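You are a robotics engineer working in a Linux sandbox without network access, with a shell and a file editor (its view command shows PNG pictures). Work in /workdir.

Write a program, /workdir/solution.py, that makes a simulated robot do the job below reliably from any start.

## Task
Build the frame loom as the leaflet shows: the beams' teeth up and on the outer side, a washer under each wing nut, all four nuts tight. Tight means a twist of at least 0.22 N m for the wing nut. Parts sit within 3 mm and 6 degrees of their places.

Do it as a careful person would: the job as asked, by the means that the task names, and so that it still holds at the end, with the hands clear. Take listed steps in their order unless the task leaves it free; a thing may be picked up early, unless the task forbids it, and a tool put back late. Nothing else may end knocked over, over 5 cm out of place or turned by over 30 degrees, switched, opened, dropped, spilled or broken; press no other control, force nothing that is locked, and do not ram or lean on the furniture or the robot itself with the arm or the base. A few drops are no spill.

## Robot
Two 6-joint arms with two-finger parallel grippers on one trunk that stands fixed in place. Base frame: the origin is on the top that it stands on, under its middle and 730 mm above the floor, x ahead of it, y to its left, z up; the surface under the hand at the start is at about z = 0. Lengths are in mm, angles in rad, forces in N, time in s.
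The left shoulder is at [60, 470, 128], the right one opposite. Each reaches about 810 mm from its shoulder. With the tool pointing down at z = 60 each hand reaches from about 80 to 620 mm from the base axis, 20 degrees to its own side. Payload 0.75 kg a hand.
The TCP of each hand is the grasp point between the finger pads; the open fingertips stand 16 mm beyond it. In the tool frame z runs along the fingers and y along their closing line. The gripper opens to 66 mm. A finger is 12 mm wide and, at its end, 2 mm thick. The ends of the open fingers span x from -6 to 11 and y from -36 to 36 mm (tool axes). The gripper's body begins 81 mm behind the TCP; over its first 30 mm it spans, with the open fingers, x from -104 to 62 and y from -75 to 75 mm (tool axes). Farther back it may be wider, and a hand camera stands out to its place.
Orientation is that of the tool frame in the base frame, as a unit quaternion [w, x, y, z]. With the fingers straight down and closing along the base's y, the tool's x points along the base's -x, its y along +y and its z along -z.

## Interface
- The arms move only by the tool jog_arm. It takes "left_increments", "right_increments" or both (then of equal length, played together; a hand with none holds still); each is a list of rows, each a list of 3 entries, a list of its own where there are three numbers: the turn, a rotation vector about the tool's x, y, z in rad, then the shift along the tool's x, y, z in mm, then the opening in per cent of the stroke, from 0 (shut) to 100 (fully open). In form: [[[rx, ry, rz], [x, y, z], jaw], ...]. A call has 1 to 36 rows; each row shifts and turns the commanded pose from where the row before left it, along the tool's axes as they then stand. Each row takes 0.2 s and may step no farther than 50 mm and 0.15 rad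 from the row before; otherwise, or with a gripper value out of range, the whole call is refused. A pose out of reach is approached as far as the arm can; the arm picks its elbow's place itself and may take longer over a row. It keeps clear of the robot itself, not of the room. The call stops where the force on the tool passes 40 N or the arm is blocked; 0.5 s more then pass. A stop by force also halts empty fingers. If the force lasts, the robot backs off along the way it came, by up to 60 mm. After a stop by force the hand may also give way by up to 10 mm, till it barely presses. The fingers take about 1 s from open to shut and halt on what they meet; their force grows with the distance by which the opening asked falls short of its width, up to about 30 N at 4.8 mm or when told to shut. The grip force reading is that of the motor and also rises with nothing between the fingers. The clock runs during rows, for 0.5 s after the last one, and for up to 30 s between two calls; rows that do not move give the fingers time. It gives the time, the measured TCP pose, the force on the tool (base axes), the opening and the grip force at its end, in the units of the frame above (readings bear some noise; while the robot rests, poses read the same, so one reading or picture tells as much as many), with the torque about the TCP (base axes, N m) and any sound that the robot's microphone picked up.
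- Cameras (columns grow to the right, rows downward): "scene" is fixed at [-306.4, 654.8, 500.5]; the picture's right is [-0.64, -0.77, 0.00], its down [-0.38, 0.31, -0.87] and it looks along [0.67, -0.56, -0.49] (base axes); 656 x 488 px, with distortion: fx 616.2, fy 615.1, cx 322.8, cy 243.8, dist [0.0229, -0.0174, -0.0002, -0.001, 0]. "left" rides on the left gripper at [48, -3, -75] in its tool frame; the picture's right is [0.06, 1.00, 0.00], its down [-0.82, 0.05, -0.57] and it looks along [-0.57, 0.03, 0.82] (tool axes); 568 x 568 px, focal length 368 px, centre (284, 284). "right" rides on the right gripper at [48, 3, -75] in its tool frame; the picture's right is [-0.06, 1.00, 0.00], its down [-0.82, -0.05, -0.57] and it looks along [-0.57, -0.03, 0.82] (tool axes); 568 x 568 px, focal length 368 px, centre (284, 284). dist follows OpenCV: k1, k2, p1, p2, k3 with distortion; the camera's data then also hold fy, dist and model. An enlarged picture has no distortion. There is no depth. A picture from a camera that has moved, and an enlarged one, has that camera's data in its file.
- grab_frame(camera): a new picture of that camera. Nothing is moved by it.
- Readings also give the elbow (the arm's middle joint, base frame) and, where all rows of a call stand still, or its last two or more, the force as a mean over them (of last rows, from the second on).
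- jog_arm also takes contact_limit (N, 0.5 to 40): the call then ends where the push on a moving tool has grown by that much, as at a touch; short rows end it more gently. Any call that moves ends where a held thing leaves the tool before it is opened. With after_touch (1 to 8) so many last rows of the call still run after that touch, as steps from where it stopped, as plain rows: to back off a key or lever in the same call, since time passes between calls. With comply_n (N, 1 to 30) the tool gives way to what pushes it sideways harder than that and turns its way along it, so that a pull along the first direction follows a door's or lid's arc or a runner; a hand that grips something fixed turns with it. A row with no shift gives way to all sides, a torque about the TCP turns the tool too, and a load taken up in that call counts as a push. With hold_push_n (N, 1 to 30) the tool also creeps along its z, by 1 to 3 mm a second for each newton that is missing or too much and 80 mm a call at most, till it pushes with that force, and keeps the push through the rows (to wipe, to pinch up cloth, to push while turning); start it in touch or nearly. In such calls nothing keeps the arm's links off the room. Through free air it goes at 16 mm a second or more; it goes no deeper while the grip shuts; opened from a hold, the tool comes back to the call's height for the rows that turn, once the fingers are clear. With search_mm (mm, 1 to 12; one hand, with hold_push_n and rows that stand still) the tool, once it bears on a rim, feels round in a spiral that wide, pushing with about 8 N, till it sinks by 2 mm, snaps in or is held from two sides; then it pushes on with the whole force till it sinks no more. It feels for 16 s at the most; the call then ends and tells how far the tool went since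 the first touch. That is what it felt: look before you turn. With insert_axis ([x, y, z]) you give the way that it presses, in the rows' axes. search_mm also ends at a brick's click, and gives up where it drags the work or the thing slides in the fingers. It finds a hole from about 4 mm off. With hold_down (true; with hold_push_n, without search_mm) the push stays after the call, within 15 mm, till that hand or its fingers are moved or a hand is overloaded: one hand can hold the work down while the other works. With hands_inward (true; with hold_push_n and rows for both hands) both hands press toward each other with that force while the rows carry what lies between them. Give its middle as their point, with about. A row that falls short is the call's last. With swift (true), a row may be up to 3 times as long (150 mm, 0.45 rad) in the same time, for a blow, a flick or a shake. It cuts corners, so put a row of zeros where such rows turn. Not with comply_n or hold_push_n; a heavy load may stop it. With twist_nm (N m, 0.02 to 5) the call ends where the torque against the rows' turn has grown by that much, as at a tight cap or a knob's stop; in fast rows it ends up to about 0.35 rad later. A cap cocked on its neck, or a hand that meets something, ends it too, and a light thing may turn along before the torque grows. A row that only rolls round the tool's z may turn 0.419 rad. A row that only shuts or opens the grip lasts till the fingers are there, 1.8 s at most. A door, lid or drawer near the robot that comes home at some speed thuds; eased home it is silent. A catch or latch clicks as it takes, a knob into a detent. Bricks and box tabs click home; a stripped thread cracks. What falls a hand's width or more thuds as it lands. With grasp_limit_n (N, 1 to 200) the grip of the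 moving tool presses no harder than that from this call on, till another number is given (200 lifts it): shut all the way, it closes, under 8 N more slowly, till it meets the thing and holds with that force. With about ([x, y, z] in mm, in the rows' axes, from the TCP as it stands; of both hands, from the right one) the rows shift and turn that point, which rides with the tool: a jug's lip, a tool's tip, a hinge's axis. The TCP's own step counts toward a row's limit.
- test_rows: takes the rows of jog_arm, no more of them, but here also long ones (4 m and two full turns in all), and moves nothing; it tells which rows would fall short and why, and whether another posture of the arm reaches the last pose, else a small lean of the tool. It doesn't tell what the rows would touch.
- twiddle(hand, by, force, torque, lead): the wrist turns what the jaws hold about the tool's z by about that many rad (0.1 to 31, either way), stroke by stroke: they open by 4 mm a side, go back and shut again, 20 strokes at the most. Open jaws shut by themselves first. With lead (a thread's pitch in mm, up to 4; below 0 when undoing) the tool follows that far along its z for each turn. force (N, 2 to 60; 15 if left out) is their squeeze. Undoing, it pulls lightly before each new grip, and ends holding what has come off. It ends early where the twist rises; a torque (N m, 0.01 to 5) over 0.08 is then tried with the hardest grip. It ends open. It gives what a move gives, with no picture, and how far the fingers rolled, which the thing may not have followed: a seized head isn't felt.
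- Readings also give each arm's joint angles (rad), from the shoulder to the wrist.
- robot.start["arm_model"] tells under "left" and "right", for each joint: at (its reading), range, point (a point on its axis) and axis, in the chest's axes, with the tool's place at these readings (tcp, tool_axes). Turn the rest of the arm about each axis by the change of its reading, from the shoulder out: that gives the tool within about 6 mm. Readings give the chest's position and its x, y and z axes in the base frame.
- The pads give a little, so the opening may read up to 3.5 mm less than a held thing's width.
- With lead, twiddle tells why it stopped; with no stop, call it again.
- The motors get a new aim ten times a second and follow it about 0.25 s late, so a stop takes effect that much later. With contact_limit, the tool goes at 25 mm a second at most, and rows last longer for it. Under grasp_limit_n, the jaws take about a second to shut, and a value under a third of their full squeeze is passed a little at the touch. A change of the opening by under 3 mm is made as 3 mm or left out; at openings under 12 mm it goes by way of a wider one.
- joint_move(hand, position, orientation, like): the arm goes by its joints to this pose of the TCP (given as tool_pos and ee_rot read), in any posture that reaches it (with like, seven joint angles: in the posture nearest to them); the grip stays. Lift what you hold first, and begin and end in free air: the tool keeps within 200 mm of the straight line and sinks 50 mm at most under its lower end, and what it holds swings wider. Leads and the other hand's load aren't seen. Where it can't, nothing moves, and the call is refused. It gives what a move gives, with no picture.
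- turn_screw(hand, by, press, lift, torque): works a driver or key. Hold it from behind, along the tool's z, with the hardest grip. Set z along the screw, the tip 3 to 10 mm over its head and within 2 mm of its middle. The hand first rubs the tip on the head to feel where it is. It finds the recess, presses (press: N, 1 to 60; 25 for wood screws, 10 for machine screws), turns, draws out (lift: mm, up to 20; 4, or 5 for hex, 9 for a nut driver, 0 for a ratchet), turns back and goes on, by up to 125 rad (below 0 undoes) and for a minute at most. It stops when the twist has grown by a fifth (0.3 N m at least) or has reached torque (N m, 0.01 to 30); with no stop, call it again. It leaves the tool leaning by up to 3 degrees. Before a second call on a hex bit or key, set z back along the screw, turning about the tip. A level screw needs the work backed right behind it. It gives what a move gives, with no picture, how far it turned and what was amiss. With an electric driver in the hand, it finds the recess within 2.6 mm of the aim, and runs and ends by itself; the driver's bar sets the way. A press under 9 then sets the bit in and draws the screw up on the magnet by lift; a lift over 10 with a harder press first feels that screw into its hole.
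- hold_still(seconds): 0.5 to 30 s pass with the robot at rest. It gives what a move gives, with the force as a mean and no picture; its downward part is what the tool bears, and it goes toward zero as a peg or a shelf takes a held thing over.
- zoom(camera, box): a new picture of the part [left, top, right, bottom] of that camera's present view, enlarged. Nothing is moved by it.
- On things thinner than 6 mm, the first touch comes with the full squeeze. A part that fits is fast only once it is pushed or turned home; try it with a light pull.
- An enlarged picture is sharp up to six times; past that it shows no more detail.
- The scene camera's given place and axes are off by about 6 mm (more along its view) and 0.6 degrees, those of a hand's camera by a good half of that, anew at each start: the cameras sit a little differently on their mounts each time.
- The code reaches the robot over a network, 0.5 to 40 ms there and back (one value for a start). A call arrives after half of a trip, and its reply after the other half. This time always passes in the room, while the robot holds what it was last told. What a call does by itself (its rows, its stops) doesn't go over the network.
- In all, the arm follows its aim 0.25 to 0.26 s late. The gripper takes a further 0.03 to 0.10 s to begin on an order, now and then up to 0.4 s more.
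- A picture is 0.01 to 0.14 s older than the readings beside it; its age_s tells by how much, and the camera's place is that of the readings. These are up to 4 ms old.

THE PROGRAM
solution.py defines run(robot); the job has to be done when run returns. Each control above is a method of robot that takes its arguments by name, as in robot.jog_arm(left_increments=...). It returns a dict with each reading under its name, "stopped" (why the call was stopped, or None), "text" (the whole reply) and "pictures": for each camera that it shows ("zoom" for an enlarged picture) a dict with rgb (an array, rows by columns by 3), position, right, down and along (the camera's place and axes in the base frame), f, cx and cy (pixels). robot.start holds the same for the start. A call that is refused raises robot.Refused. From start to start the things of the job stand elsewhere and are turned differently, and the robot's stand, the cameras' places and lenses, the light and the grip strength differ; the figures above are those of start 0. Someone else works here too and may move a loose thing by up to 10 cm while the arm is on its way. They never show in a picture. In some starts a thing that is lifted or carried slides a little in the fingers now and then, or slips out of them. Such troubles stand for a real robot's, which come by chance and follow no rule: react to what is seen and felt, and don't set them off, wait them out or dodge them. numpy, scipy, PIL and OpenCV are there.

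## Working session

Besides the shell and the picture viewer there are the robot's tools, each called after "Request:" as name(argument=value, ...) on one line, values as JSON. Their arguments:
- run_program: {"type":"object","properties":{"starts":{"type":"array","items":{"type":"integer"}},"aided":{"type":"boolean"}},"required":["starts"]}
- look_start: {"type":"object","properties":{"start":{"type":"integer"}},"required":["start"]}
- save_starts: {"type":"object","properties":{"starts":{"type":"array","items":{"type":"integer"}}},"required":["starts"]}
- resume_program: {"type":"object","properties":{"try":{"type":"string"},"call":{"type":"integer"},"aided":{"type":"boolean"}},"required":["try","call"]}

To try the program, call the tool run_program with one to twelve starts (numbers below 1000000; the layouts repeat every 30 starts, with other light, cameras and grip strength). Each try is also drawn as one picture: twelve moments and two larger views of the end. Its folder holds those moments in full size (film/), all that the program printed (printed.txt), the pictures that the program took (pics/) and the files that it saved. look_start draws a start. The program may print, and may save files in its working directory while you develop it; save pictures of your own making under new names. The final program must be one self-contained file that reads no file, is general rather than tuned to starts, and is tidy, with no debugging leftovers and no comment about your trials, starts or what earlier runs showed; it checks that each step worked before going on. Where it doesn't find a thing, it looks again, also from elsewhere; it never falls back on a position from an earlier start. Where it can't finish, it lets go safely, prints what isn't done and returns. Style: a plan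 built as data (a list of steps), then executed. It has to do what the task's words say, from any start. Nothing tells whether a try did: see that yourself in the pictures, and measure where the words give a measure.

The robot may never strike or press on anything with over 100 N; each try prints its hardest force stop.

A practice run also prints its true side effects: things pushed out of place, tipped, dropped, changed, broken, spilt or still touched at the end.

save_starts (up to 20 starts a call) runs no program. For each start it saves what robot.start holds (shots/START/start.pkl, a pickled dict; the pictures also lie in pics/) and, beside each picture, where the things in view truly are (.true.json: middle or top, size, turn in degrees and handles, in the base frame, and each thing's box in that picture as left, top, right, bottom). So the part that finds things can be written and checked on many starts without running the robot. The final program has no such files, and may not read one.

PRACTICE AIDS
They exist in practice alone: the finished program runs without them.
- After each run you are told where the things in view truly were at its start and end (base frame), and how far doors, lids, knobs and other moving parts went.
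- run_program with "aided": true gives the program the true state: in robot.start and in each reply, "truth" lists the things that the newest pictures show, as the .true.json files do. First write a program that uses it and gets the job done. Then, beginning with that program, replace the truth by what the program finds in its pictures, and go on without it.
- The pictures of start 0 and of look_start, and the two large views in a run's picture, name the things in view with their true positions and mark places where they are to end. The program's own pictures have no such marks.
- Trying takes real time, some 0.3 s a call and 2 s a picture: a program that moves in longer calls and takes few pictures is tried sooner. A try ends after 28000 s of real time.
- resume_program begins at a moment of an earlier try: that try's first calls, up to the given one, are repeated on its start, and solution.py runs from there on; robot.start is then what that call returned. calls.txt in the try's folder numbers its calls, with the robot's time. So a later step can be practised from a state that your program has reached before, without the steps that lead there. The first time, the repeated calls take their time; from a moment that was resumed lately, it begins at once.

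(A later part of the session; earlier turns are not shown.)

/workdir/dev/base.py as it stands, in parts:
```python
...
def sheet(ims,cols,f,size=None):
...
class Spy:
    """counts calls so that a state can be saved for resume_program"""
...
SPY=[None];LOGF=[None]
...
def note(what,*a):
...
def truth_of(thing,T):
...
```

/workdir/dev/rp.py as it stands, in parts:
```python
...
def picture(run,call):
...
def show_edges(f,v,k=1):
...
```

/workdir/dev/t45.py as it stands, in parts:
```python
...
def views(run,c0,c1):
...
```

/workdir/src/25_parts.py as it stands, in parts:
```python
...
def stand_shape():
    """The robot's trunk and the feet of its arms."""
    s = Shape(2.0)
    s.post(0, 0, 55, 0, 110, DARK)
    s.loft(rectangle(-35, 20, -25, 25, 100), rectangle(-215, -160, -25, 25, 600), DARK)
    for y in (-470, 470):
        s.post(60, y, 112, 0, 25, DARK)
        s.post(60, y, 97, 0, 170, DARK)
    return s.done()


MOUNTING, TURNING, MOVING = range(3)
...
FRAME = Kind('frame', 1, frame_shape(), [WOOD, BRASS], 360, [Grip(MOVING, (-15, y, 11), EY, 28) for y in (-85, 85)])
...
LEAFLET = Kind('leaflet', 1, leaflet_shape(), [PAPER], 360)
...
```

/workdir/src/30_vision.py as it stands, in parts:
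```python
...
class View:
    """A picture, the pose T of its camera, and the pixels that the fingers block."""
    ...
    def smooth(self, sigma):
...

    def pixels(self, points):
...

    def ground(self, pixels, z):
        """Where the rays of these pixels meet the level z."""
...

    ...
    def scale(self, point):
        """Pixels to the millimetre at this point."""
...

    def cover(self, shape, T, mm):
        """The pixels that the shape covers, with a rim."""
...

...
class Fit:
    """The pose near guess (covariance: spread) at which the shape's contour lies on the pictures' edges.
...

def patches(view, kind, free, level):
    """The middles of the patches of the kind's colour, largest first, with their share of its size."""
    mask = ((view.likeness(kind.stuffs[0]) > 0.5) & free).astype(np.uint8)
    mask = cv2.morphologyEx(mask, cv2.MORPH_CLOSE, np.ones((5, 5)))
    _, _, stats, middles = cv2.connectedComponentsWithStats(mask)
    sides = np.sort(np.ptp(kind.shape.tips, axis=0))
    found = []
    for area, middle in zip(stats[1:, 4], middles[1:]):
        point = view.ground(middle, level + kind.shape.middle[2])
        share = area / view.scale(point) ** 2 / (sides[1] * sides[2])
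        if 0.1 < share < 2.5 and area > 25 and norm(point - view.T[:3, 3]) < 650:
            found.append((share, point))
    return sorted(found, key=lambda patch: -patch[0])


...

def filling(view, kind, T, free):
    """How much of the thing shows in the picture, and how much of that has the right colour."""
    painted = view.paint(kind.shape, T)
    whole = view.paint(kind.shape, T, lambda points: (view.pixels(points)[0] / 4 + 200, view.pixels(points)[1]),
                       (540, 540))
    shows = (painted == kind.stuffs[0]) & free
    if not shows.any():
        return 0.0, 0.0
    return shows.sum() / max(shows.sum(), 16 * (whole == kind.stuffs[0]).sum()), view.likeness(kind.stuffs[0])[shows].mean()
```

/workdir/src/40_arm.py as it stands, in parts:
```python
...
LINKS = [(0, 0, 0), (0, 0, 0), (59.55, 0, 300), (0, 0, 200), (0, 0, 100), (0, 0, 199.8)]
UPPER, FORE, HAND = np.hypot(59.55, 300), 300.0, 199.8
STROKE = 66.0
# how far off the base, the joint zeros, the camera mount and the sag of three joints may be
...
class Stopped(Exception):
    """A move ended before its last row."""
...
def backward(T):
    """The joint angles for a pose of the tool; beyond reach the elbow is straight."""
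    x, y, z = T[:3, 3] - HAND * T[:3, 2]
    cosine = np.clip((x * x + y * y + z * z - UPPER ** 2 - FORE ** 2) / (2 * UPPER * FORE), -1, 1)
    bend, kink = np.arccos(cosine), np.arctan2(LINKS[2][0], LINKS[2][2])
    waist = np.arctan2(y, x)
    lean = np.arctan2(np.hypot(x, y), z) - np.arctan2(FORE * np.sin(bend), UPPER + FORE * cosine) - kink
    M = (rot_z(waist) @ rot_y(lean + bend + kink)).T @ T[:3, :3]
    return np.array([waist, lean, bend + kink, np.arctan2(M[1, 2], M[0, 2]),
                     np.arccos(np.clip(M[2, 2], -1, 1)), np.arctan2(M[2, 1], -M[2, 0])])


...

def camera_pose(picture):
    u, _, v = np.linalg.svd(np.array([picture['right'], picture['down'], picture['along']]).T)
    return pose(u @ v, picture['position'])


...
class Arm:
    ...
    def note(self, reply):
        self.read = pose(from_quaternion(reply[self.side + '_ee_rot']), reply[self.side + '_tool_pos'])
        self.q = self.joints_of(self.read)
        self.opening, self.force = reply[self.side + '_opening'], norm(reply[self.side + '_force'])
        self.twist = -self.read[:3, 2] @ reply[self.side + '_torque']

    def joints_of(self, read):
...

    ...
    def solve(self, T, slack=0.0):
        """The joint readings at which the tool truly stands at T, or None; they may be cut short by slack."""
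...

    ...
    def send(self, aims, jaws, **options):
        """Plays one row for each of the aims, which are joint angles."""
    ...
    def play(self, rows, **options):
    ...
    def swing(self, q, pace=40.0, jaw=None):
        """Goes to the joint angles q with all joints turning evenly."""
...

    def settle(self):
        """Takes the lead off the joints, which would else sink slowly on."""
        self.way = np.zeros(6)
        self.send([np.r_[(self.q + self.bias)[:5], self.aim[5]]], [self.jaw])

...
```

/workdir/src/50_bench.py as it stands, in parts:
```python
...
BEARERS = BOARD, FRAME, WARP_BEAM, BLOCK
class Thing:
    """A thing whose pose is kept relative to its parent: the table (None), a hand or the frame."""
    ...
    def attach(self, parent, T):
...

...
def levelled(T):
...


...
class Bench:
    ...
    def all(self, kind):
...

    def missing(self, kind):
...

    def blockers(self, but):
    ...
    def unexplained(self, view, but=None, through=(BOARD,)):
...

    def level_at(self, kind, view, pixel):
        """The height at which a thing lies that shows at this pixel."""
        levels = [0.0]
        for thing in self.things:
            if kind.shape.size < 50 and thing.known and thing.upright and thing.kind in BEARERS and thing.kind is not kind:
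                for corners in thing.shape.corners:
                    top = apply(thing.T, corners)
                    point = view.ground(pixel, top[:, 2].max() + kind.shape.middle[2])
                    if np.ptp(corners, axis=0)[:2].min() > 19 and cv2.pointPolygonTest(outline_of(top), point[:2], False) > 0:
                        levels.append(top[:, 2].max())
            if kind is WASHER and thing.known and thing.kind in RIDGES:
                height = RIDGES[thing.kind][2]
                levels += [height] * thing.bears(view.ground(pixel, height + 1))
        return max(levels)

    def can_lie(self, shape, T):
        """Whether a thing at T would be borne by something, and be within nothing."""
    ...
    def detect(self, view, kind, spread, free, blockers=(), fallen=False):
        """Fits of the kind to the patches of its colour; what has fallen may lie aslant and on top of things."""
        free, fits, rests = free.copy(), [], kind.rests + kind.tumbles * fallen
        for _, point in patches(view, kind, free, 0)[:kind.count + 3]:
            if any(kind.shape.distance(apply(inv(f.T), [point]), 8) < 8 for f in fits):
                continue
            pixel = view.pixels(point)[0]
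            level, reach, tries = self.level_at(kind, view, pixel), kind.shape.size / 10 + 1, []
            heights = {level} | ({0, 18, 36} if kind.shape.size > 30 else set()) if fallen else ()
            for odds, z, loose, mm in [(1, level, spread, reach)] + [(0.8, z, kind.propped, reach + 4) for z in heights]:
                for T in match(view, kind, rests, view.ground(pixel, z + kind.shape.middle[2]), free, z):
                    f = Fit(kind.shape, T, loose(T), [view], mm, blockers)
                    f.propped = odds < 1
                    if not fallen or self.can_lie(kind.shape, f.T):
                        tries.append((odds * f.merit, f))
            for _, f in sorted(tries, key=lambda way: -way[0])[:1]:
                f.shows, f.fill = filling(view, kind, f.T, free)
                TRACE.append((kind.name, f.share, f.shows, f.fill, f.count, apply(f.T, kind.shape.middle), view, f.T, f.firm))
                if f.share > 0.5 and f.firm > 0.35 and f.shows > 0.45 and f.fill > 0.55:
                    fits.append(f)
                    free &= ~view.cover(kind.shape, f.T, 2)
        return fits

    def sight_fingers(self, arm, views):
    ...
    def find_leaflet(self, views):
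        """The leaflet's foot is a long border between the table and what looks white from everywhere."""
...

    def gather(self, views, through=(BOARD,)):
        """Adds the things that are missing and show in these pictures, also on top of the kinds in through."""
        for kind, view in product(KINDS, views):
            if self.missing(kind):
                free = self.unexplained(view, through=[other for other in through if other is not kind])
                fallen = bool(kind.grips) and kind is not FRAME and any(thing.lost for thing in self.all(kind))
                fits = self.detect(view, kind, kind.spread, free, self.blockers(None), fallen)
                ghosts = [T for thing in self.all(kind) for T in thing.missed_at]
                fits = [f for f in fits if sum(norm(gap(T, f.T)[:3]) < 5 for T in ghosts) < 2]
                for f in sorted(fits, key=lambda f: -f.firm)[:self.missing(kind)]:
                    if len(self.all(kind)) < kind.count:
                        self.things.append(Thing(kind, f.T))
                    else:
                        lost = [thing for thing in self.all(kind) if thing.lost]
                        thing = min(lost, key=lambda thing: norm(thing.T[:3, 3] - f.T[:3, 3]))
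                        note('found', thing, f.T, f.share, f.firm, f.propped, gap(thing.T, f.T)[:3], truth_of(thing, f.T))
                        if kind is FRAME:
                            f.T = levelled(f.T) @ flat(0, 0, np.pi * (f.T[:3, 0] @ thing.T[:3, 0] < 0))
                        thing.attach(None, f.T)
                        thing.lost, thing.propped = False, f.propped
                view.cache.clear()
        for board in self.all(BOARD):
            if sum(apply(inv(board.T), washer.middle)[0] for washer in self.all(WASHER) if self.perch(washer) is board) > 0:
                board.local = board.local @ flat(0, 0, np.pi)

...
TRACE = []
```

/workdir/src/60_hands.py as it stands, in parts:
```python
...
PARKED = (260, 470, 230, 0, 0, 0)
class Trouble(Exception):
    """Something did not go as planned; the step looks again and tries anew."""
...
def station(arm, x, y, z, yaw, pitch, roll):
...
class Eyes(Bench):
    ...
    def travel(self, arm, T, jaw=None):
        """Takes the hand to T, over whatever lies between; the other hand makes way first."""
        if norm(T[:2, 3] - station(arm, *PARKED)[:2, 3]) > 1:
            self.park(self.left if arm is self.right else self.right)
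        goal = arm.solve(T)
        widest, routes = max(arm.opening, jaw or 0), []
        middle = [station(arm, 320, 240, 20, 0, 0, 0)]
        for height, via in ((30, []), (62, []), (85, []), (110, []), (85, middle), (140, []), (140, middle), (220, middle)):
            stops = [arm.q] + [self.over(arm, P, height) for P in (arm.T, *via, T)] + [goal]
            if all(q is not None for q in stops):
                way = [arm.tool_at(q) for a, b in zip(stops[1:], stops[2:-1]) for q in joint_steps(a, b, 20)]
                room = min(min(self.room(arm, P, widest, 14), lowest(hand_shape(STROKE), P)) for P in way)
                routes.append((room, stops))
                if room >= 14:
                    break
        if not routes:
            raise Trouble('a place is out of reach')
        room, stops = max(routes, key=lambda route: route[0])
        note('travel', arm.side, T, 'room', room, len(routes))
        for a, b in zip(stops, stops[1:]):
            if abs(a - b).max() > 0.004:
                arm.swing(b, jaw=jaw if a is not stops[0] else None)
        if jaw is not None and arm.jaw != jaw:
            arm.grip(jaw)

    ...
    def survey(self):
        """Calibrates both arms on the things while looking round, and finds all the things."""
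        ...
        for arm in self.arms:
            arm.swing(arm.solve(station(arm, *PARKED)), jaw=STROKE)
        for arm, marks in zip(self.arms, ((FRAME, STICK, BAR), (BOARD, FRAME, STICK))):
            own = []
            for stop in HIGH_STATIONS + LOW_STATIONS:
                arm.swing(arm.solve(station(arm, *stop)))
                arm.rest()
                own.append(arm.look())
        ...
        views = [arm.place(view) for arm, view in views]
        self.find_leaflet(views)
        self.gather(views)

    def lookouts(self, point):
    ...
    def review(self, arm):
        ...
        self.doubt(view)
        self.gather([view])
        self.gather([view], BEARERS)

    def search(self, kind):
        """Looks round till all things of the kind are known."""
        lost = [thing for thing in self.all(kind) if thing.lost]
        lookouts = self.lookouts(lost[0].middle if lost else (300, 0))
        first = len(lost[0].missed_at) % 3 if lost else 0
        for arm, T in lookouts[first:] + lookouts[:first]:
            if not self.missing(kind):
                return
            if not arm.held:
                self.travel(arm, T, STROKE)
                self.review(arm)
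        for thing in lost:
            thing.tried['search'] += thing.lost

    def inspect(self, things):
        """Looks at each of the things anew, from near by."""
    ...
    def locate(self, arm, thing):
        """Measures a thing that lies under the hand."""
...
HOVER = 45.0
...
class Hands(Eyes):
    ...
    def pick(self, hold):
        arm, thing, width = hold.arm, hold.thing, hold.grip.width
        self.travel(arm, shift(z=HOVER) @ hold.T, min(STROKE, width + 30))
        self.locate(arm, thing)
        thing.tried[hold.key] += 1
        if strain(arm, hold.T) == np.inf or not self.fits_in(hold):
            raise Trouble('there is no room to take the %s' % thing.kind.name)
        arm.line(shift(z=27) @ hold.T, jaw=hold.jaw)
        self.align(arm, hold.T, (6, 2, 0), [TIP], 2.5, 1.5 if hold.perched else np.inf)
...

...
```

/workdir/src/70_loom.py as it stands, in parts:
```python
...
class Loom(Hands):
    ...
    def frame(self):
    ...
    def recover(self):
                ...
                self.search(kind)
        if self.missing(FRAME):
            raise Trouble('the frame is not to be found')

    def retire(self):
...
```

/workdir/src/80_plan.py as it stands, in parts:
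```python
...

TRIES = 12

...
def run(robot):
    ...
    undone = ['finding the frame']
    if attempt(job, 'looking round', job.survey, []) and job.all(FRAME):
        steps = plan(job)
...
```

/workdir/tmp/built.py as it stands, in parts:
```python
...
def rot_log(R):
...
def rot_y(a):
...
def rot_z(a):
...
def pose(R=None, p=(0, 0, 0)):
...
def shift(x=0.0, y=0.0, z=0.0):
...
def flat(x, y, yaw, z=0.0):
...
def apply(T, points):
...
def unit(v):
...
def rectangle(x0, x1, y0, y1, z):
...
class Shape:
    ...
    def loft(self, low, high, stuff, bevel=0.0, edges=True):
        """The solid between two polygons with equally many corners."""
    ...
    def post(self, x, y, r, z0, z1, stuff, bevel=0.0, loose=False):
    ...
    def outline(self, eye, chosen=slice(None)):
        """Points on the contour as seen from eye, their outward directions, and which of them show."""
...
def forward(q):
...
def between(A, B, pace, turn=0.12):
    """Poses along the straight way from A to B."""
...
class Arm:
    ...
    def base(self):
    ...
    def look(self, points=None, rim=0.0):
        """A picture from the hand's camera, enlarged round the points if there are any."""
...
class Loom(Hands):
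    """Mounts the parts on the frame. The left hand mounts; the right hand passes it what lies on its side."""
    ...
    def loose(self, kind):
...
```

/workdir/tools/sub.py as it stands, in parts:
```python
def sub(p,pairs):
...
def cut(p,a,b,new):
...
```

```bash
cd /workdir && cat > solution.py <<'EOF'
exec(open('/workdir/dev/base.py').read())
def run(robot):
    robot=SPY[0]=Spy(robot)
    job=Loom(robot);arm=job.right
    def show(w): r=robot.last;print(w,r['stopped'],r['right_joint angles'],r['right_tool_pos'],[k for k in r if 'reach' in k])
    K=np.arctan2(59.55,300);cur=[forward(arm.q)]
    def go(way):
        rows=[]
        for lean,elbow,out in way:
            q=np.array([1.0,lean,elbow,0,1.9,1.0]);T=forward(q);T=shift(*unit(apply(T,-HAND*EZ))*out)@T
            for P in between(cur[0],T,49,.148):
                s=inv(cur[0])@P;rows.append([rot_log(s[:3,:3]).tolist(),s[:3,3].tolist(),100]);cur[0]=P
        r=robot.jog_arm(right_increments=rows);arm.note(r);show(way)
        if r['stopped']: cur[0]=inv(arm.shoulder)@arm.read
    def stick():
        go([(0.7,K,0)]);go([(0.6,K,2)]);go([(0.3,K,0),(0.3,K,-3)])
    go([(0.6,K,-3)])
    go([(0.6,K,3),(0.6,K,3),(0.6,K,3),(0.85,K,0),(0.75,0.6,0)])
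    go([(0.6,1.0,0)])
    stick()
    go([(0.6,K,-3)])
    go([(0.6,K,20),(0.6,K,20),(0.6,K,20),(0.85,K,20)])
    go([(0.75,0.6,0)])
    stick()
    go([(0.6,K,-3)])
    go([(0.6,K,80),(0.6,K,80),(0.6,K,80),(0.8,K,80)])
    go([(0.75,0.6,0)])
EOF
```

```text
(no output)
```

Request:
run_program(starts=[48])

```text
start 48: the program ran to its end; ended at 20 s after 15 calls; force stops 0; side effects: none; picture: runs/038_start48/film.png
truly, at the start (base frame, mm): loom frame middle [397.0, 94.0, 23.0], turned -98.0 degrees; warp beam middle [343.0, 337.0, 12.0], turned -97.0 degrees; warp beam middle [490.0, 397.0, 12.0], turned 179.0 degrees; washer middle [277.0, -125.0, 17.0], turned 84.0 degrees; washer middle [321.0, -130.0, 17.0], turned 84.0 degrees; washer middle [365.0, -135.0, 17.0], turned 84.0 degrees; washer middle [409.0, -139.0, 17.0], turned 84.0 degrees; heddle block middle [163.0, -26.0, 20.0], turned -22.0 degrees; heddle block middle [228.0, 25.0, 20.0], turned -176.0 degrees; heddle bar middle [313.0, 472.0, 12.0], turned 75.0 degrees; lease stick middle [205.0, 189.0, 5.0], turned -4.0 degrees; wing nut middle [571.0, -198.0, 7.0], turned -62.0 degrees; wing nut middle [197.0, 93.0, 16.0], turned -140.0 degrees; wing nut middle [447.0, -288.0, 7.0], turned -35.0 degrees; wing nut middle [529.0, -274.0, 7.0], turned -30.0 degrees; parts board middle [339.0, -164.0, 8.0], turned -96.0 degrees
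truly, at the end (base frame, mm): loom frame middle [397.0, 94.0, 23.0], turned -98.0 degrees; warp beam middle [343.0, 337.0, 12.0], turned -97.0 degrees; warp beam middle [490.0, 397.0, 12.0], turned 179.0 degrees; washer middle [277.0, -125.0, 17.0], turned 84.0 degrees; washer middle [321.0, -130.0, 17.0], turned 84.0 degrees; washer middle [365.0, -135.0, 17.0], turned 84.0 degrees; washer middle [409.0, -139.0, 17.0], turned 84.0 degrees; heddle block middle [163.0, -26.0, 20.0], turned -22.0 degrees; heddle block middle [228.0, 25.0, 20.0], turned -176.0 degrees; heddle bar middle [313.0, 472.0, 12.0], turned 75.0 degrees; lease stick middle [205.0, 189.0, 5.0], turned -4.0 degrees; wing nut middle [571.0, -198.0, 7.0], turned -62.0 degrees; wing nut middle [197.0, 93.0, 16.0], turned -140.0 degrees; wing nut middle [447.0, -288.0, 7.0], turned -35.0 degrees; wing nut middle [529.0, -274.0, 7.0], turned -30.0 degrees; parts board middle [339.0, -164.0, 8.0], turned -96.0 degrees
[(0.6, np.float64(0.1959528369882137), -3)] None [0.991, 0.698, 0.0, 0.033, 0.003, 2.0, 0.993] [343.7, -35.9, 359.6] []
[(0.6, np.float64(0.1959528369882137), 3), (0.6, np.float64(0.1959528369882137), 3), (0.6, np.float64(0.1959528369882137), 3), (0.85, np.float64(0.1959528369882137), 0), (0.75, 0.6, 0)] None [1.002, 0.75, 0.0, 0.621, 0.002, 1.883, 0.997] [339.9, -32.2, 168.0] []
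[(0.6, 1.0, 0)] None [1.002, 0.613, 0.0, 1.0, 0.0, 1.892, 0.995] [302.5, -91.0, 139.9] []
[(0.7, np.float64(0.1959528369882137), 0)] None [0.997, 0.661, 0.0, 0.258, 0.003, 1.874, 1.004] [351.5, -18.1, 321.9] []
[(0.6, np.float64(0.1959528369882137), 2)] None [0.997, 0.606, 0.0, 0.197, 0.002, 1.897, 1.002] [343.1, -32.5, 368.4] []
[(0.3, np.float64(0.1959528369882137), 0), (0.3, np.float64(0.1959528369882137), -3)] None [0.991, 0.187, 0.0, 0.426, 0.007, 1.785, 1.0] [290.2, -116.4, 510.3] []
[(0.6, np.float64(0.1959528369882137), -3)] None [1.004, 0.476, 0.0, 0.431, 0.003, 1.782, 1.002] [335.6, -36.0, 372.7] []
[(0.6, np.float64(0.1959528369882137), 20), (0.6, np.float64(0.1959528369882137), 20), (0.6, np.float64(0.1959528369882137), 20), (0.85, np.float64(0.1959528369882137), 20)] None [1.004, 0.541, 0.0, 0.304, 0.003, 1.847, 1.002] [336.8, -33.6, 373.8] ['right hand out of reach, approached as far as the arm can']
[(0.75, 0.6, 0)] None [1.005, 0.384, 0.0, 0.859, 0.002, 1.758, 0.997] [316.9, -64.6, 282.3] []
[(0.7, np.float64(0.1959528369882137), 0)] None [0.997, 0.185, 0.0, 0.74, 0.005, 1.639, 0.997] [310.6, -81.2, 424.9] []
[(0.6, np.float64(0.1959528369882137), 2)] None [0.991, 0.094, 0.0, 0.703, 0.005, 1.658, 0.997] [293.7, -111.2, 476.5] []
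[(0.3, np.float64(0.1959528369882137), 0), (0.3, np.float64(0.1959528369882137), -3)] None [1.0, -0.248, 0.0, 0.733, -0.003, 1.653, 1.0] [218.8, -223.8, 591.1] []
[(0.6, np.float64(0.1959528369882137), -3)] None [1.007, 0.03, 0.0, 0.799, 0.003, 1.609, 1.002] [283.1, -115.4, 476.8] []
[(0.6, np.float64(0.1959528369882137), 80), (0.6, np.float64(0.1959528369882137), 80), (0.6, np.float64(0.1959528369882137), 80), (0.8, np.float64(0.1959528369882137), 80)] None [1.005, 0.278, 0.0, 0.305, 0.007, 1.859, 1.005] [291.2, -103.6, 497.7] ['right hand out of reach, approached as far as the arm can']
[(0.75, 0.6, 0)] None [1.007, -0.031, 0.0, 1.302, 0.002, 1.525, 0.995] [276.4, -128.1, 330.7] []
```

```bash
cd /workdir && for r in runs/0{27,28,31,34}_*; do echo -n "$(basename $r): "; grep -E " CHAOS " $r/log.txt | awk '{printf "%s ", $4=="wing"?"nut":($4=="heddle"||$4=="lease"||$4=="warp")?$5:$4}'; grep FAILED $r/printed.txt | tr '\n' ' '; echo; done; cat dev/t44.py dev/t45.py dev/rp.py
```

```text
027_start1: beam beam FAILED second warp beam 
027_start18: beam stick FAILED lease stick 
027_start27: beam beam stick FAILED lease stick 
027_start28: beam beam stick block FAILED heddle block 1 
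027_start29: beam stick block block 
027_start3: stick FAILED lease stick 
027_start6: beam stick block block 
027_start9: beam block block bar FAILED heddle bar 
028_start1: beam beam stick stick block bar FAILED heddle bar 
028_start12: beam beam block block block FAILED heddle bar 
028_start13: beam FAILED first warp beam 
028_start18: beam block block bar bar bar 
028_start20: beam beam FAILED second warp beam 
028_start27: beam beam stick block block block 
028_start28: beam beam stick block block block bar 
028_start29: beam FAILED second warp beam 
028_start3: stick block 
028_start9: beam block block block bar 
031_start1: beam 
031_start10: beam beam beam 
031_start13: beam beam 
031_start14: beam 
031_start20: beam beam beam 
031_start29: beam 
034_start40: nut nut nut nut 
034_start41: stick FAILED lease stick 
034_start42: washer washer washer washer FAILED washer 4 
034_start43: nut nut nut nut FAILED wing nut 3 
034_start44: 
034_start45: washer washer washer washer FAILED washer 4 
034_start46: nut nut nut nut 
034_start47: block block bar 
034_start48: 
034_start49: nut nut 
034_start50: stick block block bar 
034_start51: washer washer washer washer FAILED washer 4 
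exec(open('/workdir/dev/rp.py').read())
ims=[];kind=WASHER
for a in sys.argv[1:]:
    run,call=a.split(':');call=int(call)
    job=state(run,call);pic,p=picture(run,call);side='right' if 'right' in p else 'left';v=view_at(job,run,call,side=side)
    t=job.loose(kind)[0];t.lost=True;TRACE.clear();t0=time.time()
    job.gather([v]);job.gather([v],BEARERS)
    print(run,call,p[-12:],'lost' if t.lost else fmt(t.T),t.propped,'%.1fs'%(time.time()-t0),[('%.2f %.2f sh%.2f fi%.2f n%d '%(x[1],x[8],x[2],x[3],x[4])+fmt(x[5].round())) for x in TRACE if x[0]==kind.name and x[1]>.3])
    im=v.rgb.copy()
    for x in TRACE:
        if x[0]==kind.name and x[1]>.3: cv2.circle(im,tuple(v.pixels(x[5])[0].round().astype(int).tolist()),int(16*v.scale(x[5])),(0,255,0) if x[1]>.5 and x[3]>.55 else (255,0,0))
    ims.append(im)
sheet(ims,3,'/workdir/tmp/a.jpg',520)
exec(open('/workdir/dev/rp.py').read())
def views(run,c0,c1):
    d='/workdir/runs/'+run
    cs=[int(l.split()[0]) for l in open(d+'/calls.txt') if l.split()[-1]=='grab_frame']
    for c in cs:
        if c0<=c<=c1:
            job=state(run,c);pic,p=picture(run,c);side='right' if 'right' in p else 'left'
            yield c,job,view_at(job,run,c,side=side)
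if __name__=='__main__':
  ims=[]
  for run,c0,c1,P in (('034_start45',324,760,(357,-77,24)),('034_start51',760,1100,(287,-43,7)),('034_start42',411,415,(262,-33,1))):
    n=0
    for c,job,v in views(run,c0,c1):
        at,d=v.pixels(np.array(P,float))
        if d>20 and (at>25).all() and (at<543).all() and not v.blocked[int(at[1]),int(at[0])] and n<8:
            r=35*v.scale(np.array(P,float));im=cv2.resize(cv2.getRectSubPix(v.rgb,(int(2*r),int(2*r)),tuple(at)),(190,190),interpolation=cv2.INTER_CUBIC);cv2.putText(im,str(c),(2,12),0,.45,(255,255,0));ims.append(im);n+=1
  sheet(ims,8,'/workdir/tmp/a.jpg')
exec(open('/workdir/dev/base.py').read())
import re
from PIL import Image
def note(*a): pass
class R0:
    n=0
def picture(run,call):
    d='/workdir/runs/'+run
    cs=[int(l.split()[0]) for l in open(d+'/calls.txt') if l.split()[-1] in('zoom','grab_frame')]
    ps=[p for p in sorted(glob.glob(d+'/pics/*.png'),key=lambda p:int(os.path.basename(p).split('_')[0])) if not os.path.basename(p).startswith('000')]
    ps=ps[len(ps)-len(cs):] if len(ps)>=len(cs) else ps
    k=max(i for i,c in enumerate(cs) if c<=call);p=ps[k]
    j=json.load(open(p[:-4]+'.json'));j['rgb']=np.array(Image.open(p).convert('RGB'));return j,p
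def state(run,call):
    d='/workdir/runs/'+run
    s=[(int(l.split()[0]),l.split()[3]) for l in open(d+'/log.txt') if ' SAVED ' in l]
    i=[x for x in s if x[0]<=call][-1][1]
    job=load(Loom,R0(),d+'/state_%s.pkl'%i)
    for t in job.things:
        for k,v in dict(propped=False,missed_at=[]).items(): vars(t).setdefault(k,v)
    return job
def view_at(job,run,call,opening=66,side='left'):
    pic,p=picture(run,call);arm=getattr(job,side)
    read=camera_pose(pic)@inv(arm.given_mount);v=View(pic,arm.grey)
    v.q,v.opening=arm.joints_of(shift(*-np.median(arm.skews,0))@read),opening
    return arm.place(v)
def parse(s):
    v=list(map(float,re.findall(r'-?\d+\.\d+',s)));return pose(rot(rad(v[3:6])),v[:3])
def show_edges(f,v,k=1):
    im=cv2.resize(v.rgb,None,fx=k,fy=k)
    for e in f.edges:
        m=misses(e,f.T)[0];at=v.pixels(apply(f.T,e['X']))[0]
        for p,w,mm,l in zip(at,e['weight'],m,e['leeway']):
            cv2.circle(im,tuple(((p+.5)*k-.5).round().astype(int).tolist()),1,(255,0,0) if w==0 else (0,255,0) if abs(mm)<l else (0,0,255),-1)
    return im
```

```bash
cd /workdir && python3 dev/t45.py; grep -n "CHAOS" runs/034_start4[25]/log.txt runs/034_start51/log.txt | cut -c1-120
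```

```text
runs/034_start42/log.txt:125:238 t315 CHAOS washer (362.2 -83.9 68.0|-0.4 -0.6 -97.5)
runs/034_start42/log.txt:139:256 t333 CHAOS washer (352.6 -80.2 29.6|0.1 -0.6 -6.5)
runs/034_start42/log.txt:218:353 t454 CHAOS washer (390.2 191.2 69.5|0.3 0.7 166.4)
runs/034_start42/log.txt:263:406 t515 CHAOS washer (263.0 -31.5 42.7|-0.9 -1.1 91.5)
runs/034_start45/log.txt:143:262 t348 CHAOS washer (244.4 -62.2 64.9|0.1 -0.2 -43.8)
runs/034_start45/log.txt:157:280 t369 CHAOS washer (199.7 -48.4 68.1|0.4 -0.4 -14.8)
runs/034_start45/log.txt:173:299 t393 CHAOS washer (208.7 122.9 98.6|-0.7 -0.1 20.1)
runs/034_start45/log.txt:194:322 t419 CHAOS washer (387.5 -73.6 62.3|-0.3 -0.3 -81.8)
runs/034_start51/log.txt:107:219 t291 CHAOS washer (291.5 -50.5 66.7|0.4 -0.6 -166.3)
runs/034_start51/log.txt:175:304 t401 CHAOS washer (369.7 -86.4 65.0|0.2 -0.5 -135.3)
runs/034_start51/log.txt:248:397 t511 CHAOS washer (319.2 37.6 66.7|0.6 0.7 109.8)
runs/034_start51/log.txt:434:622 t873 CHAOS washer (311.4 31.3 76.0|-1.1 7.1 16.3)
```

View /workdir/tmp/a.jpg

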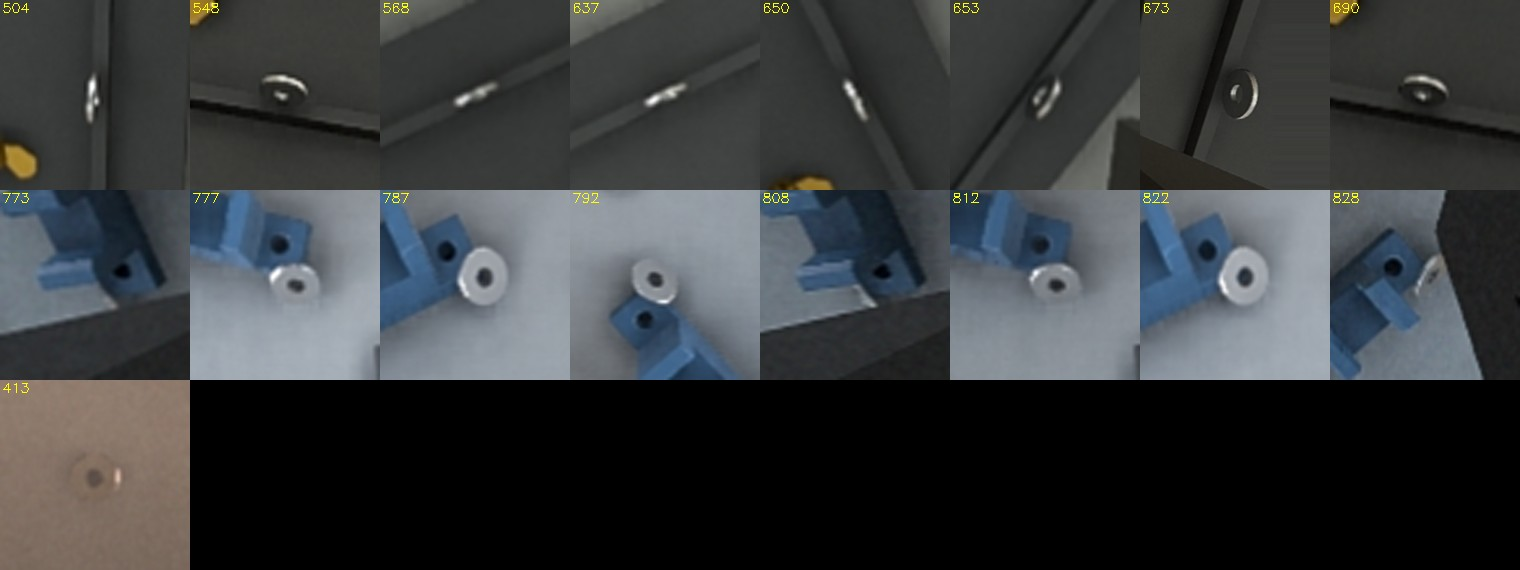

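```bash
cd /workdir && cat tools/sub.py && cp -r src tmp/src_bak_a && cat > tmp/e1.py <<'EOF'
exec(open('/workdir/tools/sub.py').read())
sub('src/25_parts.py',[('''    """The robot's trunk and the feet of its arms."""
''','''    """The robot's trunk, the feet of its arms, the wall, and the leaflet of the job next to this one."""
'''),
('''        s.post(60, y, 97, 0, 170, DARK)
''','''        s.post(60, y, 97, 0, 170, DARK)
    s.loft(rectangle(700, 800, -900, 900, 0), rectangle(700, 800, -900, 900, 900), DARK, edges=False)
    s.loft(rectangle(500, 700, -900, -420, 0), rectangle(655, 700, -900, -420, 270), DARK, edges=False)
'''),
])
sub('src/40_arm.py',[('''def camera_pose(picture):''','''def to_quaternion(R):
    turn = rot_log(R)
    return [np.cos(norm(turn) / 2), *unit(turn) * np.sin(norm(turn) / 2)]


def camera_pose(picture):'''),
('''UPPER, FORE, HAND = np.hypot(59.55, 300), 300.0, 199.8
''','''UPPER, FORE, HAND, KINK = np.hypot(59.55, 300), 300.0, 199.8, np.arctan2(59.55, 300)
'''),
('''    bend, kink = np.arccos(cosine), np.arctan2(LINKS[2][0], LINKS[2][2])
    waist = np.arctan2(y, x)
''','''    bend, waist = np.arccos(cosine), np.arctan2(y, x)
'''),
('UPPER + FORE * cosine) - kink','UPPER + FORE * cosine) - KINK'),
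('rot_y(lean + bend + kink)','rot_y(lean + bend + KINK)'),
('lean, bend + kink,','lean, bend + KINK,'),
('''        self.q = self.joints_of(self.read)
''','''        self.q, self.elbow = self.joints_of(self.read), reply[self.side + '_joint angles'][3]
'''),
('''    def settle(self):''','''    def unlock(self):
        """Bends an elbow that stands straight or beyond: it follows the shoulder when the stretched arm is lowered."""
        straight = np.r_[self.q[:2], KINK, 0, 1.9, self.q[5]]
        raised, lowered, bent = (straight + [0, lean, bend, 0, 0, 0] for lean, bend in ((-0.3, 0), (-0.05, 0), (-0.15, 0.4)))
        outward = -unit(inv(forward(raised))[:3, 3] + HAND * EZ)
        self.send([raised], [STROKE])
        self.play([[[0, 0, 0], (1.2 * outward).tolist(), 100]] * 3)
        self.send([lowered, bent], [STROKE] * 2)

    def jump(self, q):
        """Goes to the joint angles q by the robot's own way, which sets the commanded pose anew."""
        if self.elbow < 0.35:
            self.unlock()
        T = self.shoulder @ forward(q)
        self.note(self.robot.joint_move(hand=self.side, position=T[:3, 3].tolist(), like=np.insert(q, 2, 0).tolist(),
                                        orientation=list(map(float, to_quaternion(T[:3, :3])))))
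        arrived = abs(self.q - q).max() < 0.06
        self.aim, self.way = q.copy() if arrived else self.q.copy(), np.zeros(6)
        if not arrived:
            raise Stopped('the %s arm does not get to its place' % self.side)

    def settle(self):'''),
])
sub('src/60_hands.py',[
('''            arm.swing(arm.solve(station(arm, *PARKED)), jaw=STROKE)
''','''            arm.jump(arm.solve(station(arm, *PARKED)))
'''),
('''                arm.swing(arm.solve(station(arm, *stop)))
''','''                arm.swing(arm.solve(station(arm, *stop)), jaw=STROKE)
'''),
('''        self.find_leaflet(views)
        self.gather(views)
''','''        if not self.all(LEAFLET):
            self.find_leaflet(views)
        self.gather(views)
        if self.missing(FRAME):
            raise Trouble('the frame is not to be found')
'''),
('''        if not routes:
            raise Trouble('a place is out of reach')
        room, stops = max(routes, key=lambda route: route[0])
        note('travel', arm.side, T, 'room', room, len(routes))
''','''        room, stops = max(routes, key=lambda route: route[0], default=(0, None))
        note('travel', arm.side, T, 'room', room, len(routes))
        if room <= 0:
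            raise Trouble('there is no free way to a place')
'''),
('''        self.travel(arm, shift(z=HOVER) @ hold.T, min(STROKE, width + 30))
        self.locate(arm, thing)
        thing.tried[hold.key] += 1
''','''        thing.tried[hold.key] += 1
        self.travel(arm, shift(z=HOVER) @ hold.T, min(STROKE, width + 30))
        self.locate(arm, thing)
'''),
])
sub('src/70_loom.py',[('''        if self.missing(FRAME):
            raise Trouble('the frame is not to be found')
''','''        if any(frame.lost for frame in self.all(FRAME)):
            raise Trouble('the frame is not to be found')
''')])
sub('src/80_plan.py',[("job.survey, []) and job.all(FRAME):","job.survey, []):"),('TRIES = 12','TRIES = 20')])
EOF
python3 tmp/e1.py; grep -h " travel " runs/03[24]_*/log.txt runs/02[478]_*/log.txt runs/031*/log.txt | awk '{for(i=1;i<=NF;i++) if($i=="room" && $(i+1)<6) print}' | head -20;  grep -H " travel " runs/03[124]_*/log.txt runs/02[478]_*/log.txt | awk '{for(i=1;i<=NF;i++) if($i=="room" && $(i+1)<3) print $1}'
```

```text
def sub(p,pairs):
    p='/workdir/'+p;s=open(p).read()
    for a,b in pairs:
        assert s.count(a)==1,(p,a,s.count(a))
        s=s.replace(a,b)
    open(p,'w').write(s)
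def cut(p,a,b,new):
    p='/workdir/'+p;s=open(p).read();i=s.index(a);j=s.index(b,i) if b else len(s)
    open(p,'w').write(s[:i]+new+s[j:])
605 t777 travel right (-101.1 -113.3 60.1|151.7 87.5 4.3) room -10.09 8
616 t794 travel right (260.0 -470.0 230.0|0.0 180.0 0.0) room -7.07 8
766 t1057 travel right (-101.1 -113.1 59.9|151.7 87.4 4.3) room -7.09 8
775 t1070 travel right (260.0 -470.0 230.0|0.0 180.0 0.0) room -10.30 8
runs/034_start45/log.txt:605
runs/034_start45/log.txt:616
runs/034_start45/log.txt:766
runs/034_start45/log.txt:775
```

```bash
cd /workdir && cat > tmp/e2.py <<'EOF'
exec(open('/workdir/tools/sub.py').read())
sub('src/60_hands.py',[
('''        room, stops = max(routes, key=lambda route: route[0], default=(0, None))
''','''        room, stops = max(routes, key=lambda route: route[0], default=(-np.inf, None))
'''),
('''        if room <= 0:
''','''        if room <= 0 and room < self.room(arm, arm.T, widest, 2) - 2:
'''),
('''        self.gather([view])
        self.gather([view], BEARERS)
''','''        self.gather([view])
        self.gather([view], BEARERS)
        if self.missing(WASHER):
            self.pry(arm, view)

    def pry(self, arm, view):
        """Enlarges the specks in the view: a washer that has fallen may look as dull as the table, or stand on edge."""
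        def odds(speck):
            point = view.ground(speck[1], 10)
            return speck[0] * on_bench(point) / (1 + min([norm(point - p) for p in lasts] + [300]) / 80)

        lasts = [washer.middle for washer in self.all(WASHER) if washer.lost]
        for speck in sorted(specks(view, self.featureless(view)), key=odds, reverse=True)[:4]:
            if self.missing(WASHER) and odds(speck) > 0:
                point = view.ground(speck[1], 10)
                for f in self.detect_washer(arm.look([point], 24), point):
                    self.admit(WASHER, f)
'''),
])
sub('src/30_vision.py',[
('''        if 0.1 < share < 2.5 and area > 25 and norm(point - view.T[:3, 3]) < 650:
''','''        if 0.1 < share < 2.5 and area > 25 and norm(point - view.T[:3, 3]) < 650 and on_bench(point):
'''),
('''def patches(view''','''def on_bench(point):
    return 20 < point[0] < 700 and -420 < point[1] < 620


def patches(view'''),
('''def filling(view''','''def specks(view, free):
    """How much, and at which pixels, things stand out that are nowhere longer than a washer."""
    light = view.smooth(0.7).mean(-1) / np.float32(np.exp(view.grey).mean())
    half = int(13 * view.f / view.T[2, 3])
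    ends = [np.round(half * rot_z(a)[:2, 0]).astype(int) for a in np.arange(12) * np.pi / 12]
    strokes = [cv2.line(np.zeros((2 * half + 1,) * 2, np.uint8), (half + end).tolist(), (half - end).tolist(), 1)
               for end in ends]
    rise = light - np.max([cv2.morphologyEx(light, cv2.MORPH_OPEN, stroke) for stroke in strokes], 0)
    dip = np.min([cv2.morphologyEx(light, cv2.MORPH_CLOSE, stroke) for stroke in strokes], 0) - light
    score = cv2.GaussianBlur(np.clip(np.maximum(rise, dip) - 0.03, 0, 0.3) * free, (0, 0), half / 3)
    rows, columns = np.nonzero((score == cv2.dilate(score, np.ones((2 * half + 1,) * 2))) & (score > 0.002))
    return list(zip(score[rows, columns], np.c_[columns, rows]))


def match_edges(view, shape, poses):
    """The poses, each shifted on the level to where its contour lies best on the picture's edges; best first."""
    grain = view.scale(poses[0][:3, 3]) / 2.5
    small = cv2.resize(view.smooth(0.6 * grain), None, fx=1 / grain, fy=1 / grain, interpolation=cv2.INTER_AREA)
    gx, gy = (cv2.Sobel(small / np.exp(view.grey).astype(np.float32), -1, i, 1 - i) / 8 for i in (1, 0))
    layers = np.stack([dot(gx, gx) - dot(gy, gy), 2 * dot(gx, gy)], -1) / (dot(gx, gx) + dot(gy, gy) + 0.001)[..., None]
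    half, found = int(2.5 * shape.size) + 3, []
    for T in poses:
        eye, centre = apply(inv(T), view.T[:3, 3]), view.pixels(T[:3, 3])[0]
        X, out, shows = shape.outline(eye)
        at, beside = (view.pixels(apply(T, points[shows]))[0] for points in (X, X + 0.1 * out))
        nx, ny = unit(beside - at).T
        stencil = np.zeros((2 * half + 1, 2 * half + 1, 2), np.float32)
        columns, rows = np.clip((at - centre) / grain + half, 0, 2 * half).round().astype(int).T
        stencil[rows, columns] = np.c_[nx * nx - ny * ny, 2 * nx * ny]
        score = cv2.matchTemplate(layers, stencil, cv2.TM_CCORR) / norm(stencil)
        _, best, _, corner = cv2.minMaxLoc(score)
        found.append((best, pose(T[:3, :3], view.ground((np.add(corner, half) + 0.5) * grain - 0.5, T[2, 3]))))
    return [T for _, T in sorted(found, key=lambda peak: -peak[0])]


def filling(view'''),
])
sub('src/50_bench.py',[
('''    def level_at(self''','''    def featureless(self, view):
        """The pixels at which no edge and no small part of a known thing is to be seen."""
        edges = np.zeros(view.blocked.shape, np.uint8)
        for shape, T in self.blockers(None):
            at, depth = view.pixels(apply(T, shape.X))
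            columns, rows = at[(depth > 15) & (abs(at - view.c) < view.c).all(1)].round().astype(int).T
            edges[rows, columns] = 1
        width = int(4 * view.f / view.T[2, 3]) | 1
        return self.unexplained(view, through=BEARERS) & (cv2.dilate(edges, np.ones((width, width))) == 0)

    def level_at(self'''),
('''                if f.share > 0.5 and f.firm > 0.35 and f.shows > 0.45 and f.fill > 0.55:
                    fits.append(f)
                    free &= ~view.cover(kind.shape, f.T, 2)
        return fits
''','''                if f.share > 0.5 and f.firm > 0.35 and f.count > 13 and f.shows > 0.45 and f.fill > 0.55:
                    fits.append(f)
                    free &= ~view.cover(kind.shape, f.T, 2)
        return fits

    def detect_washer(self, view, point):
        """The fit, if there is one, of a washer that lies in any way near the point in an enlarged picture."""
        shape, pixel, tries = WASHER.shape, view.pixels(point)[0], []
        level = self.level_at(WASHER, view, pixel)
        leaning = [rot_z(rad(yaw)) @ rot_y(rad(tilt)) for tilt in (25, 50, 70, 90) for yaw in range(0, 360, 20)]
        for odds, attitudes, heights, most in (1, [np.eye(3)], {0, level}, 2), (0.75, leaning, [level + 7], 5):
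            poses = [pose(R, view.ground(pixel, z)) for R in attitudes for z in heights]
            for T in match_edges(view, shape, poses)[:most]:
                f = Fit(shape, T, (WASHER.spread if odds == 1 else WASHER.propped)(T), [view], 2, self.blockers(None))
                f.propped = odds < 1
                TRACE.append(('washer', f.share, f.firm, f.count, f.T, f.propped, self.can_lie(shape, f.T), view, f))
                if f.share > 0.6 and f.firm > 0.5 and f.count > 80 and self.can_lie(shape, f.T):
                    tries.append((odds * f.merit, f))
        return [f for _, f in sorted(tries, key=lambda way: -way[0])[:1]]
'''),
])
cut('src/50_bench.py','    def gather(self','        for board in self.all(BOARD):','''    def admit(self, kind, f):
        """Takes the fit for a thing that is missing, unless such a thing was twice not found there."""
        misses = [T for thing in self.all(kind) for T in thing.missed_at if norm(gap(T, f.T)[:3]) < 5]
        if len(misses) >= 2 or not self.missing(kind):
            return
        if len(self.all(kind)) < kind.count:
            self.things.append(Thing(kind, f.T))
            return
        lost = [thing for thing in self.all(kind) if thing.lost]
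        thing = min(lost, key=lambda thing: norm(thing.T[:3, 3] - f.T[:3, 3]))
        note('found', thing, f.T, f.share, f.firm, int(f.count), f.propped, gap(thing.T, f.T)[:3], truth_of(thing, f.T))
        if kind is FRAME:
            f.T = levelled(f.T) @ flat(0, 0, np.pi * (f.T[:3, 0] @ thing.T[:3, 0] < 0))
        thing.attach(None, f.T)
        thing.lost, thing.propped = False, f.propped

    def gather(self, views, through=(BOARD,)):
        """Adds the things that are missing and show in these pictures, also on top of the kinds in through."""
        for kind, view in product(KINDS, views):
            fallen = bool(kind.grips) and kind is not FRAME and any(thing.lost for thing in self.all(kind))
            if self.missing(kind) and not (fallen and kind is WASHER):
                free = self.unexplained(view, through=[other for other in through if other is not kind])
                fits = self.detect(view, kind, kind.spread, free, self.blockers(None), fallen)
                for f in sorted(fits, key=lambda f: -f.firm):
                    self.admit(kind, f)
                view.cache.clear()
''')
EOF
python3 tmp/e2.py
cat > dev/t46.py <<'EOF'
exec(open('/workdir/dev/t45.py').read().split("if __name__")[0])
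def fakezoom(v,point,rim=24):
    at,d=v.pixels(point);half=np.clip(8+rim*v.f/max(60,d),50,284);mid=np.clip(at+.5,half,568-half);k=568/(2*half)
    M=np.array([[k,0,(.5-(mid[0]-half))*k-.5],[0,k,(.5-(mid[1]-half))*k-.5]])
    z=View(dict(rgb=cv2.warpAffine(v.rgb,M,(568,568),flags=cv2.INTER_CUBIC),f=v.f*k,cx=(v.c[0]+.5-(mid[0]-half))*k,cy=(v.c[1]+.5-(mid[1]-half))*k),v.grey)
    z.T=v.T;z.blocked=cv2.warpAffine(v.blocked.astype(np.uint8),M,(568,568))>0;return z
ims=[]
for run,c0,c1,P in (('034_start45',324,760,(357,-77,24)),('034_start51',760,900,(287,-43,7)),('034_start42',411,440,(262,-33,1))):
    n=0;P=np.array(P,float)
    for c,job,v in views(run,c0,c1):
        at,d=v.pixels(P)
        if d>20 and (at>25).all() and (at<543).all() and not v.blocked[int(at[1]),int(at[0])] and n<7:
            n+=1
            for t in job.loose(WASHER): t.lost=True
            t0=time.time();S=[s for s in specks(v,job.featureless(v)) if on_bench(v.ground(s[1],10))];S.sort(key=lambda s:-s[0]);t1=time.time()
            r=[i for i,s in enumerate(S) if norm(s[1]-at)<14*v.scale(P)]
            line='%s %d specks %d rank %s %s'%(run[-2:],c,len(S),r,np.round([s[0] for s in S[:5]],3)*100)
            if r:
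                TRACE.clear();p=v.ground(S[r[0]][1],10);z=fakezoom(v,p);F=job.detect_washer(z,p)
                print(line,'%.1f %.1fs'%(t1-t0,time.time()-t1),[(fmt(apply(f.T,WASHER.shape.middle)-P),round(deg(np.arccos(f.T[2,2]))),'%.2f'%f.share,int(f.count)) for f in F])
                if not F: print('     ',[('%.2f %.2f %d'%x[1:4],round(x[4][2,3]),round(deg(np.arccos(x[4][2,2]))),bool(x[6])) for x in TRACE])
                f=F[0] if F else max((x[-1] for x in TRACE),key=lambda f:f.merit);im=show_edges(f,z) if f.count else z.rgb
                ims.append(cv2.putText(im.copy(),str(c),(5,40),0,1.5,(255,255,0) if F else (255,0,0),3))
            else: print(line)
sheet(ims,6,'/workdir/tmp/a.jpg',240)
EOF
python3 dev/t46.py
```

```text
45 504 specks 24 rank [1] [25.5 10.5  4.5  3.9  3.9] 0.1 0.4s []
      [('0.00 0.00 0', 0, 0, True), ('0.01 0.10 1', 16, 0, True), ('0.00 0.07 0', 23, 90, True), ('0.00 0.07 0', 23, 90, True), ('0.76 0.78 25', 22, 85, True), ('0.56 0.51 27', 22, 95, True), ('0.05 0.12 4', 22, 25, True)]
45 548 specks 40 rank [0] [11.9  8.6  7.4  6.8  6.6] 0.0 0.5s []
      [('0.00 0.00 0', 0, 0, True), ('0.14 0.12 18', 16, 0, True), ('0.67 0.32 38', 24, 70, True), ('0.28 0.20 27', 19, 26, True), ('0.25 0.28 25', 26, 23, False), ('0.26 0.17 25', 24, 77, True), ('0.33 0.20 29', 26, 94, True)]
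45 568 specks 29 rank [0] [11.4  8.9  7.9  6.6  5.5] 0.0 0.5s []
      [('0.00 0.00 0', 0, 0, True), ('0.00 0.08 0', 16, 0, True), ('0.60 0.59 31', 24, 93, True), ('0.70 0.68 32', 24, 87, True), ('0.58 0.61 22', 22, 81, True), ('0.00 0.08 0', 23, 70, True), ('0.08 0.09 7', 23, 51, True)]
45 637 specks 35 rank [0] [12.   7.4  7.3  6.1  6.1] 0.0 0.4s []
      [('0.00 0.00 0', 0, 0, True), ('0.00 0.09 0', 16, 0, True), ('0.68 0.67 27', 23, 88, True), ('0.60 0.60 25', 23, 92, True), ('0.58 0.61 25', 22, 81, True), ('0.08 0.14 5', 23, 71, True), ('0.05 0.09 5', 23, 50, True)]
45 650 specks 25 rank [0] [9.9 9.8 7.1 5.3 3.7] 0.0 0.4s []
      [('0.00 0.00 0', 0, 0, True), ('0.06 0.11 4', 16, 0, True), ('0.70 0.63 31', 22, 89, True), ('0.72 0.74 29', 22, 92, True), ('0.05 0.11 4', 24, 90, True), ('0.07 0.10 6', 24, 93, True), ('0.05 0.12 4', 23, 25, True)]
45 653 specks 29 rank [0] [12.1  9.   3.4  3.   2.3] 0.0 0.4s []
      [('0.09 0.11 12', 16, 0, True), ('0.00 0.00 0', 0, 0, True), ('0.37 0.28 23', 22, 91, True), ('0.35 0.25 22', 22, 88, True), ('0.77 0.36 40', 24, 70, True), ('0.24 0.15 23', 24, 31, True), ('0.38 0.41 30', 22, 52, True)]
45 673 specks 14 rank [0] [9.  7.4 5.9 2.9 2.5] 0.1 0.3s []
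      [('0.20 0.19 29', 8, 0, True), ('0.00 0.00 0', 0, 0, True), ('0.34 0.28 72', 21, 21, True), ('0.39 0.35 82', 20, 32, True), ('0.46 0.34 64', 18, 87, True), ('0.50 0.47 80', 21, 92, True), ('0.48 0.46 77', 21, 88, True)]
51 773 specks 44 rank [] [12.8  9.5  8.9  8.1  7.2]
51 777 specks 23 rank [2] [9.  8.3 7.  6.2 5.2] 0.0 0.9s []
      [('0.34 0.30 36', 0, 0, True), ('0.52 0.55 50', 6, 51, True), ('0.49 0.51 48', 14, 52, False), ('0.41 0.42 43', 14, 28, True), ('0.43 0.42 39', 8, 30, True), ('0.50 0.51 49', 4, 51, True)]
51 787 specks 12 rank [0] [10.   3.9  3.2  2.1  2.1] 0.0 0.4s [('[3.30 -2.43 3.27]', 56, '0.79', 109)]
51 792 specks 25 rank [5] [4.9 3.9 3.4 3.3 3. ] 0.0 0.4s []
      [('0.34 0.34 37', 0, 0, True), ('0.55 0.55 63', 4, 56, True), ('0.58 0.58 66', 13, 59, True), ('0.46 0.43 57', 12, 26, True), ('0.45 0.41 53', 9, 27, True), ('0.46 0.41 50', 5, 29, True)]
51 808 specks 44 rank [] [13.6  8.5  8.2  6.9  6.7]
51 812 specks 20 rank [2] [9.  8.2 7.1 5.7 5.4] 0.0 0.8s []
      [('0.36 0.38 39', 0, 0, True), ('0.50 0.52 48', 16, 51, False), ('0.49 0.48 48', 18, 51, False), ('0.43 0.42 44', 20, 30, False), ('0.42 0.42 44', 17, 30, True), ('0.38 0.38 40', 11, 31, True)]
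51 822 specks 10 rank [0] [10.1  3.3  2.8  2.   1.7] 0.0 0.4s [('[3.16 -2.49 3.80]', 55, '0.66', 90)]
42 413 specks 26 rank [2] [28.8 12.4  5.8  4.6  4.6] 0.0 0.4s []
      [('0.19 0.15 27', 0, 0, True), ('0.23 0.23 34', 11, 27, False), ('0.22 0.20 33', 11, 28, False), ('0.21 0.19 32', 11, 26, False), ('0.22 0.24 33', 11, 23, False), ('0.18 0.20 27', 12, 21, False)]
```

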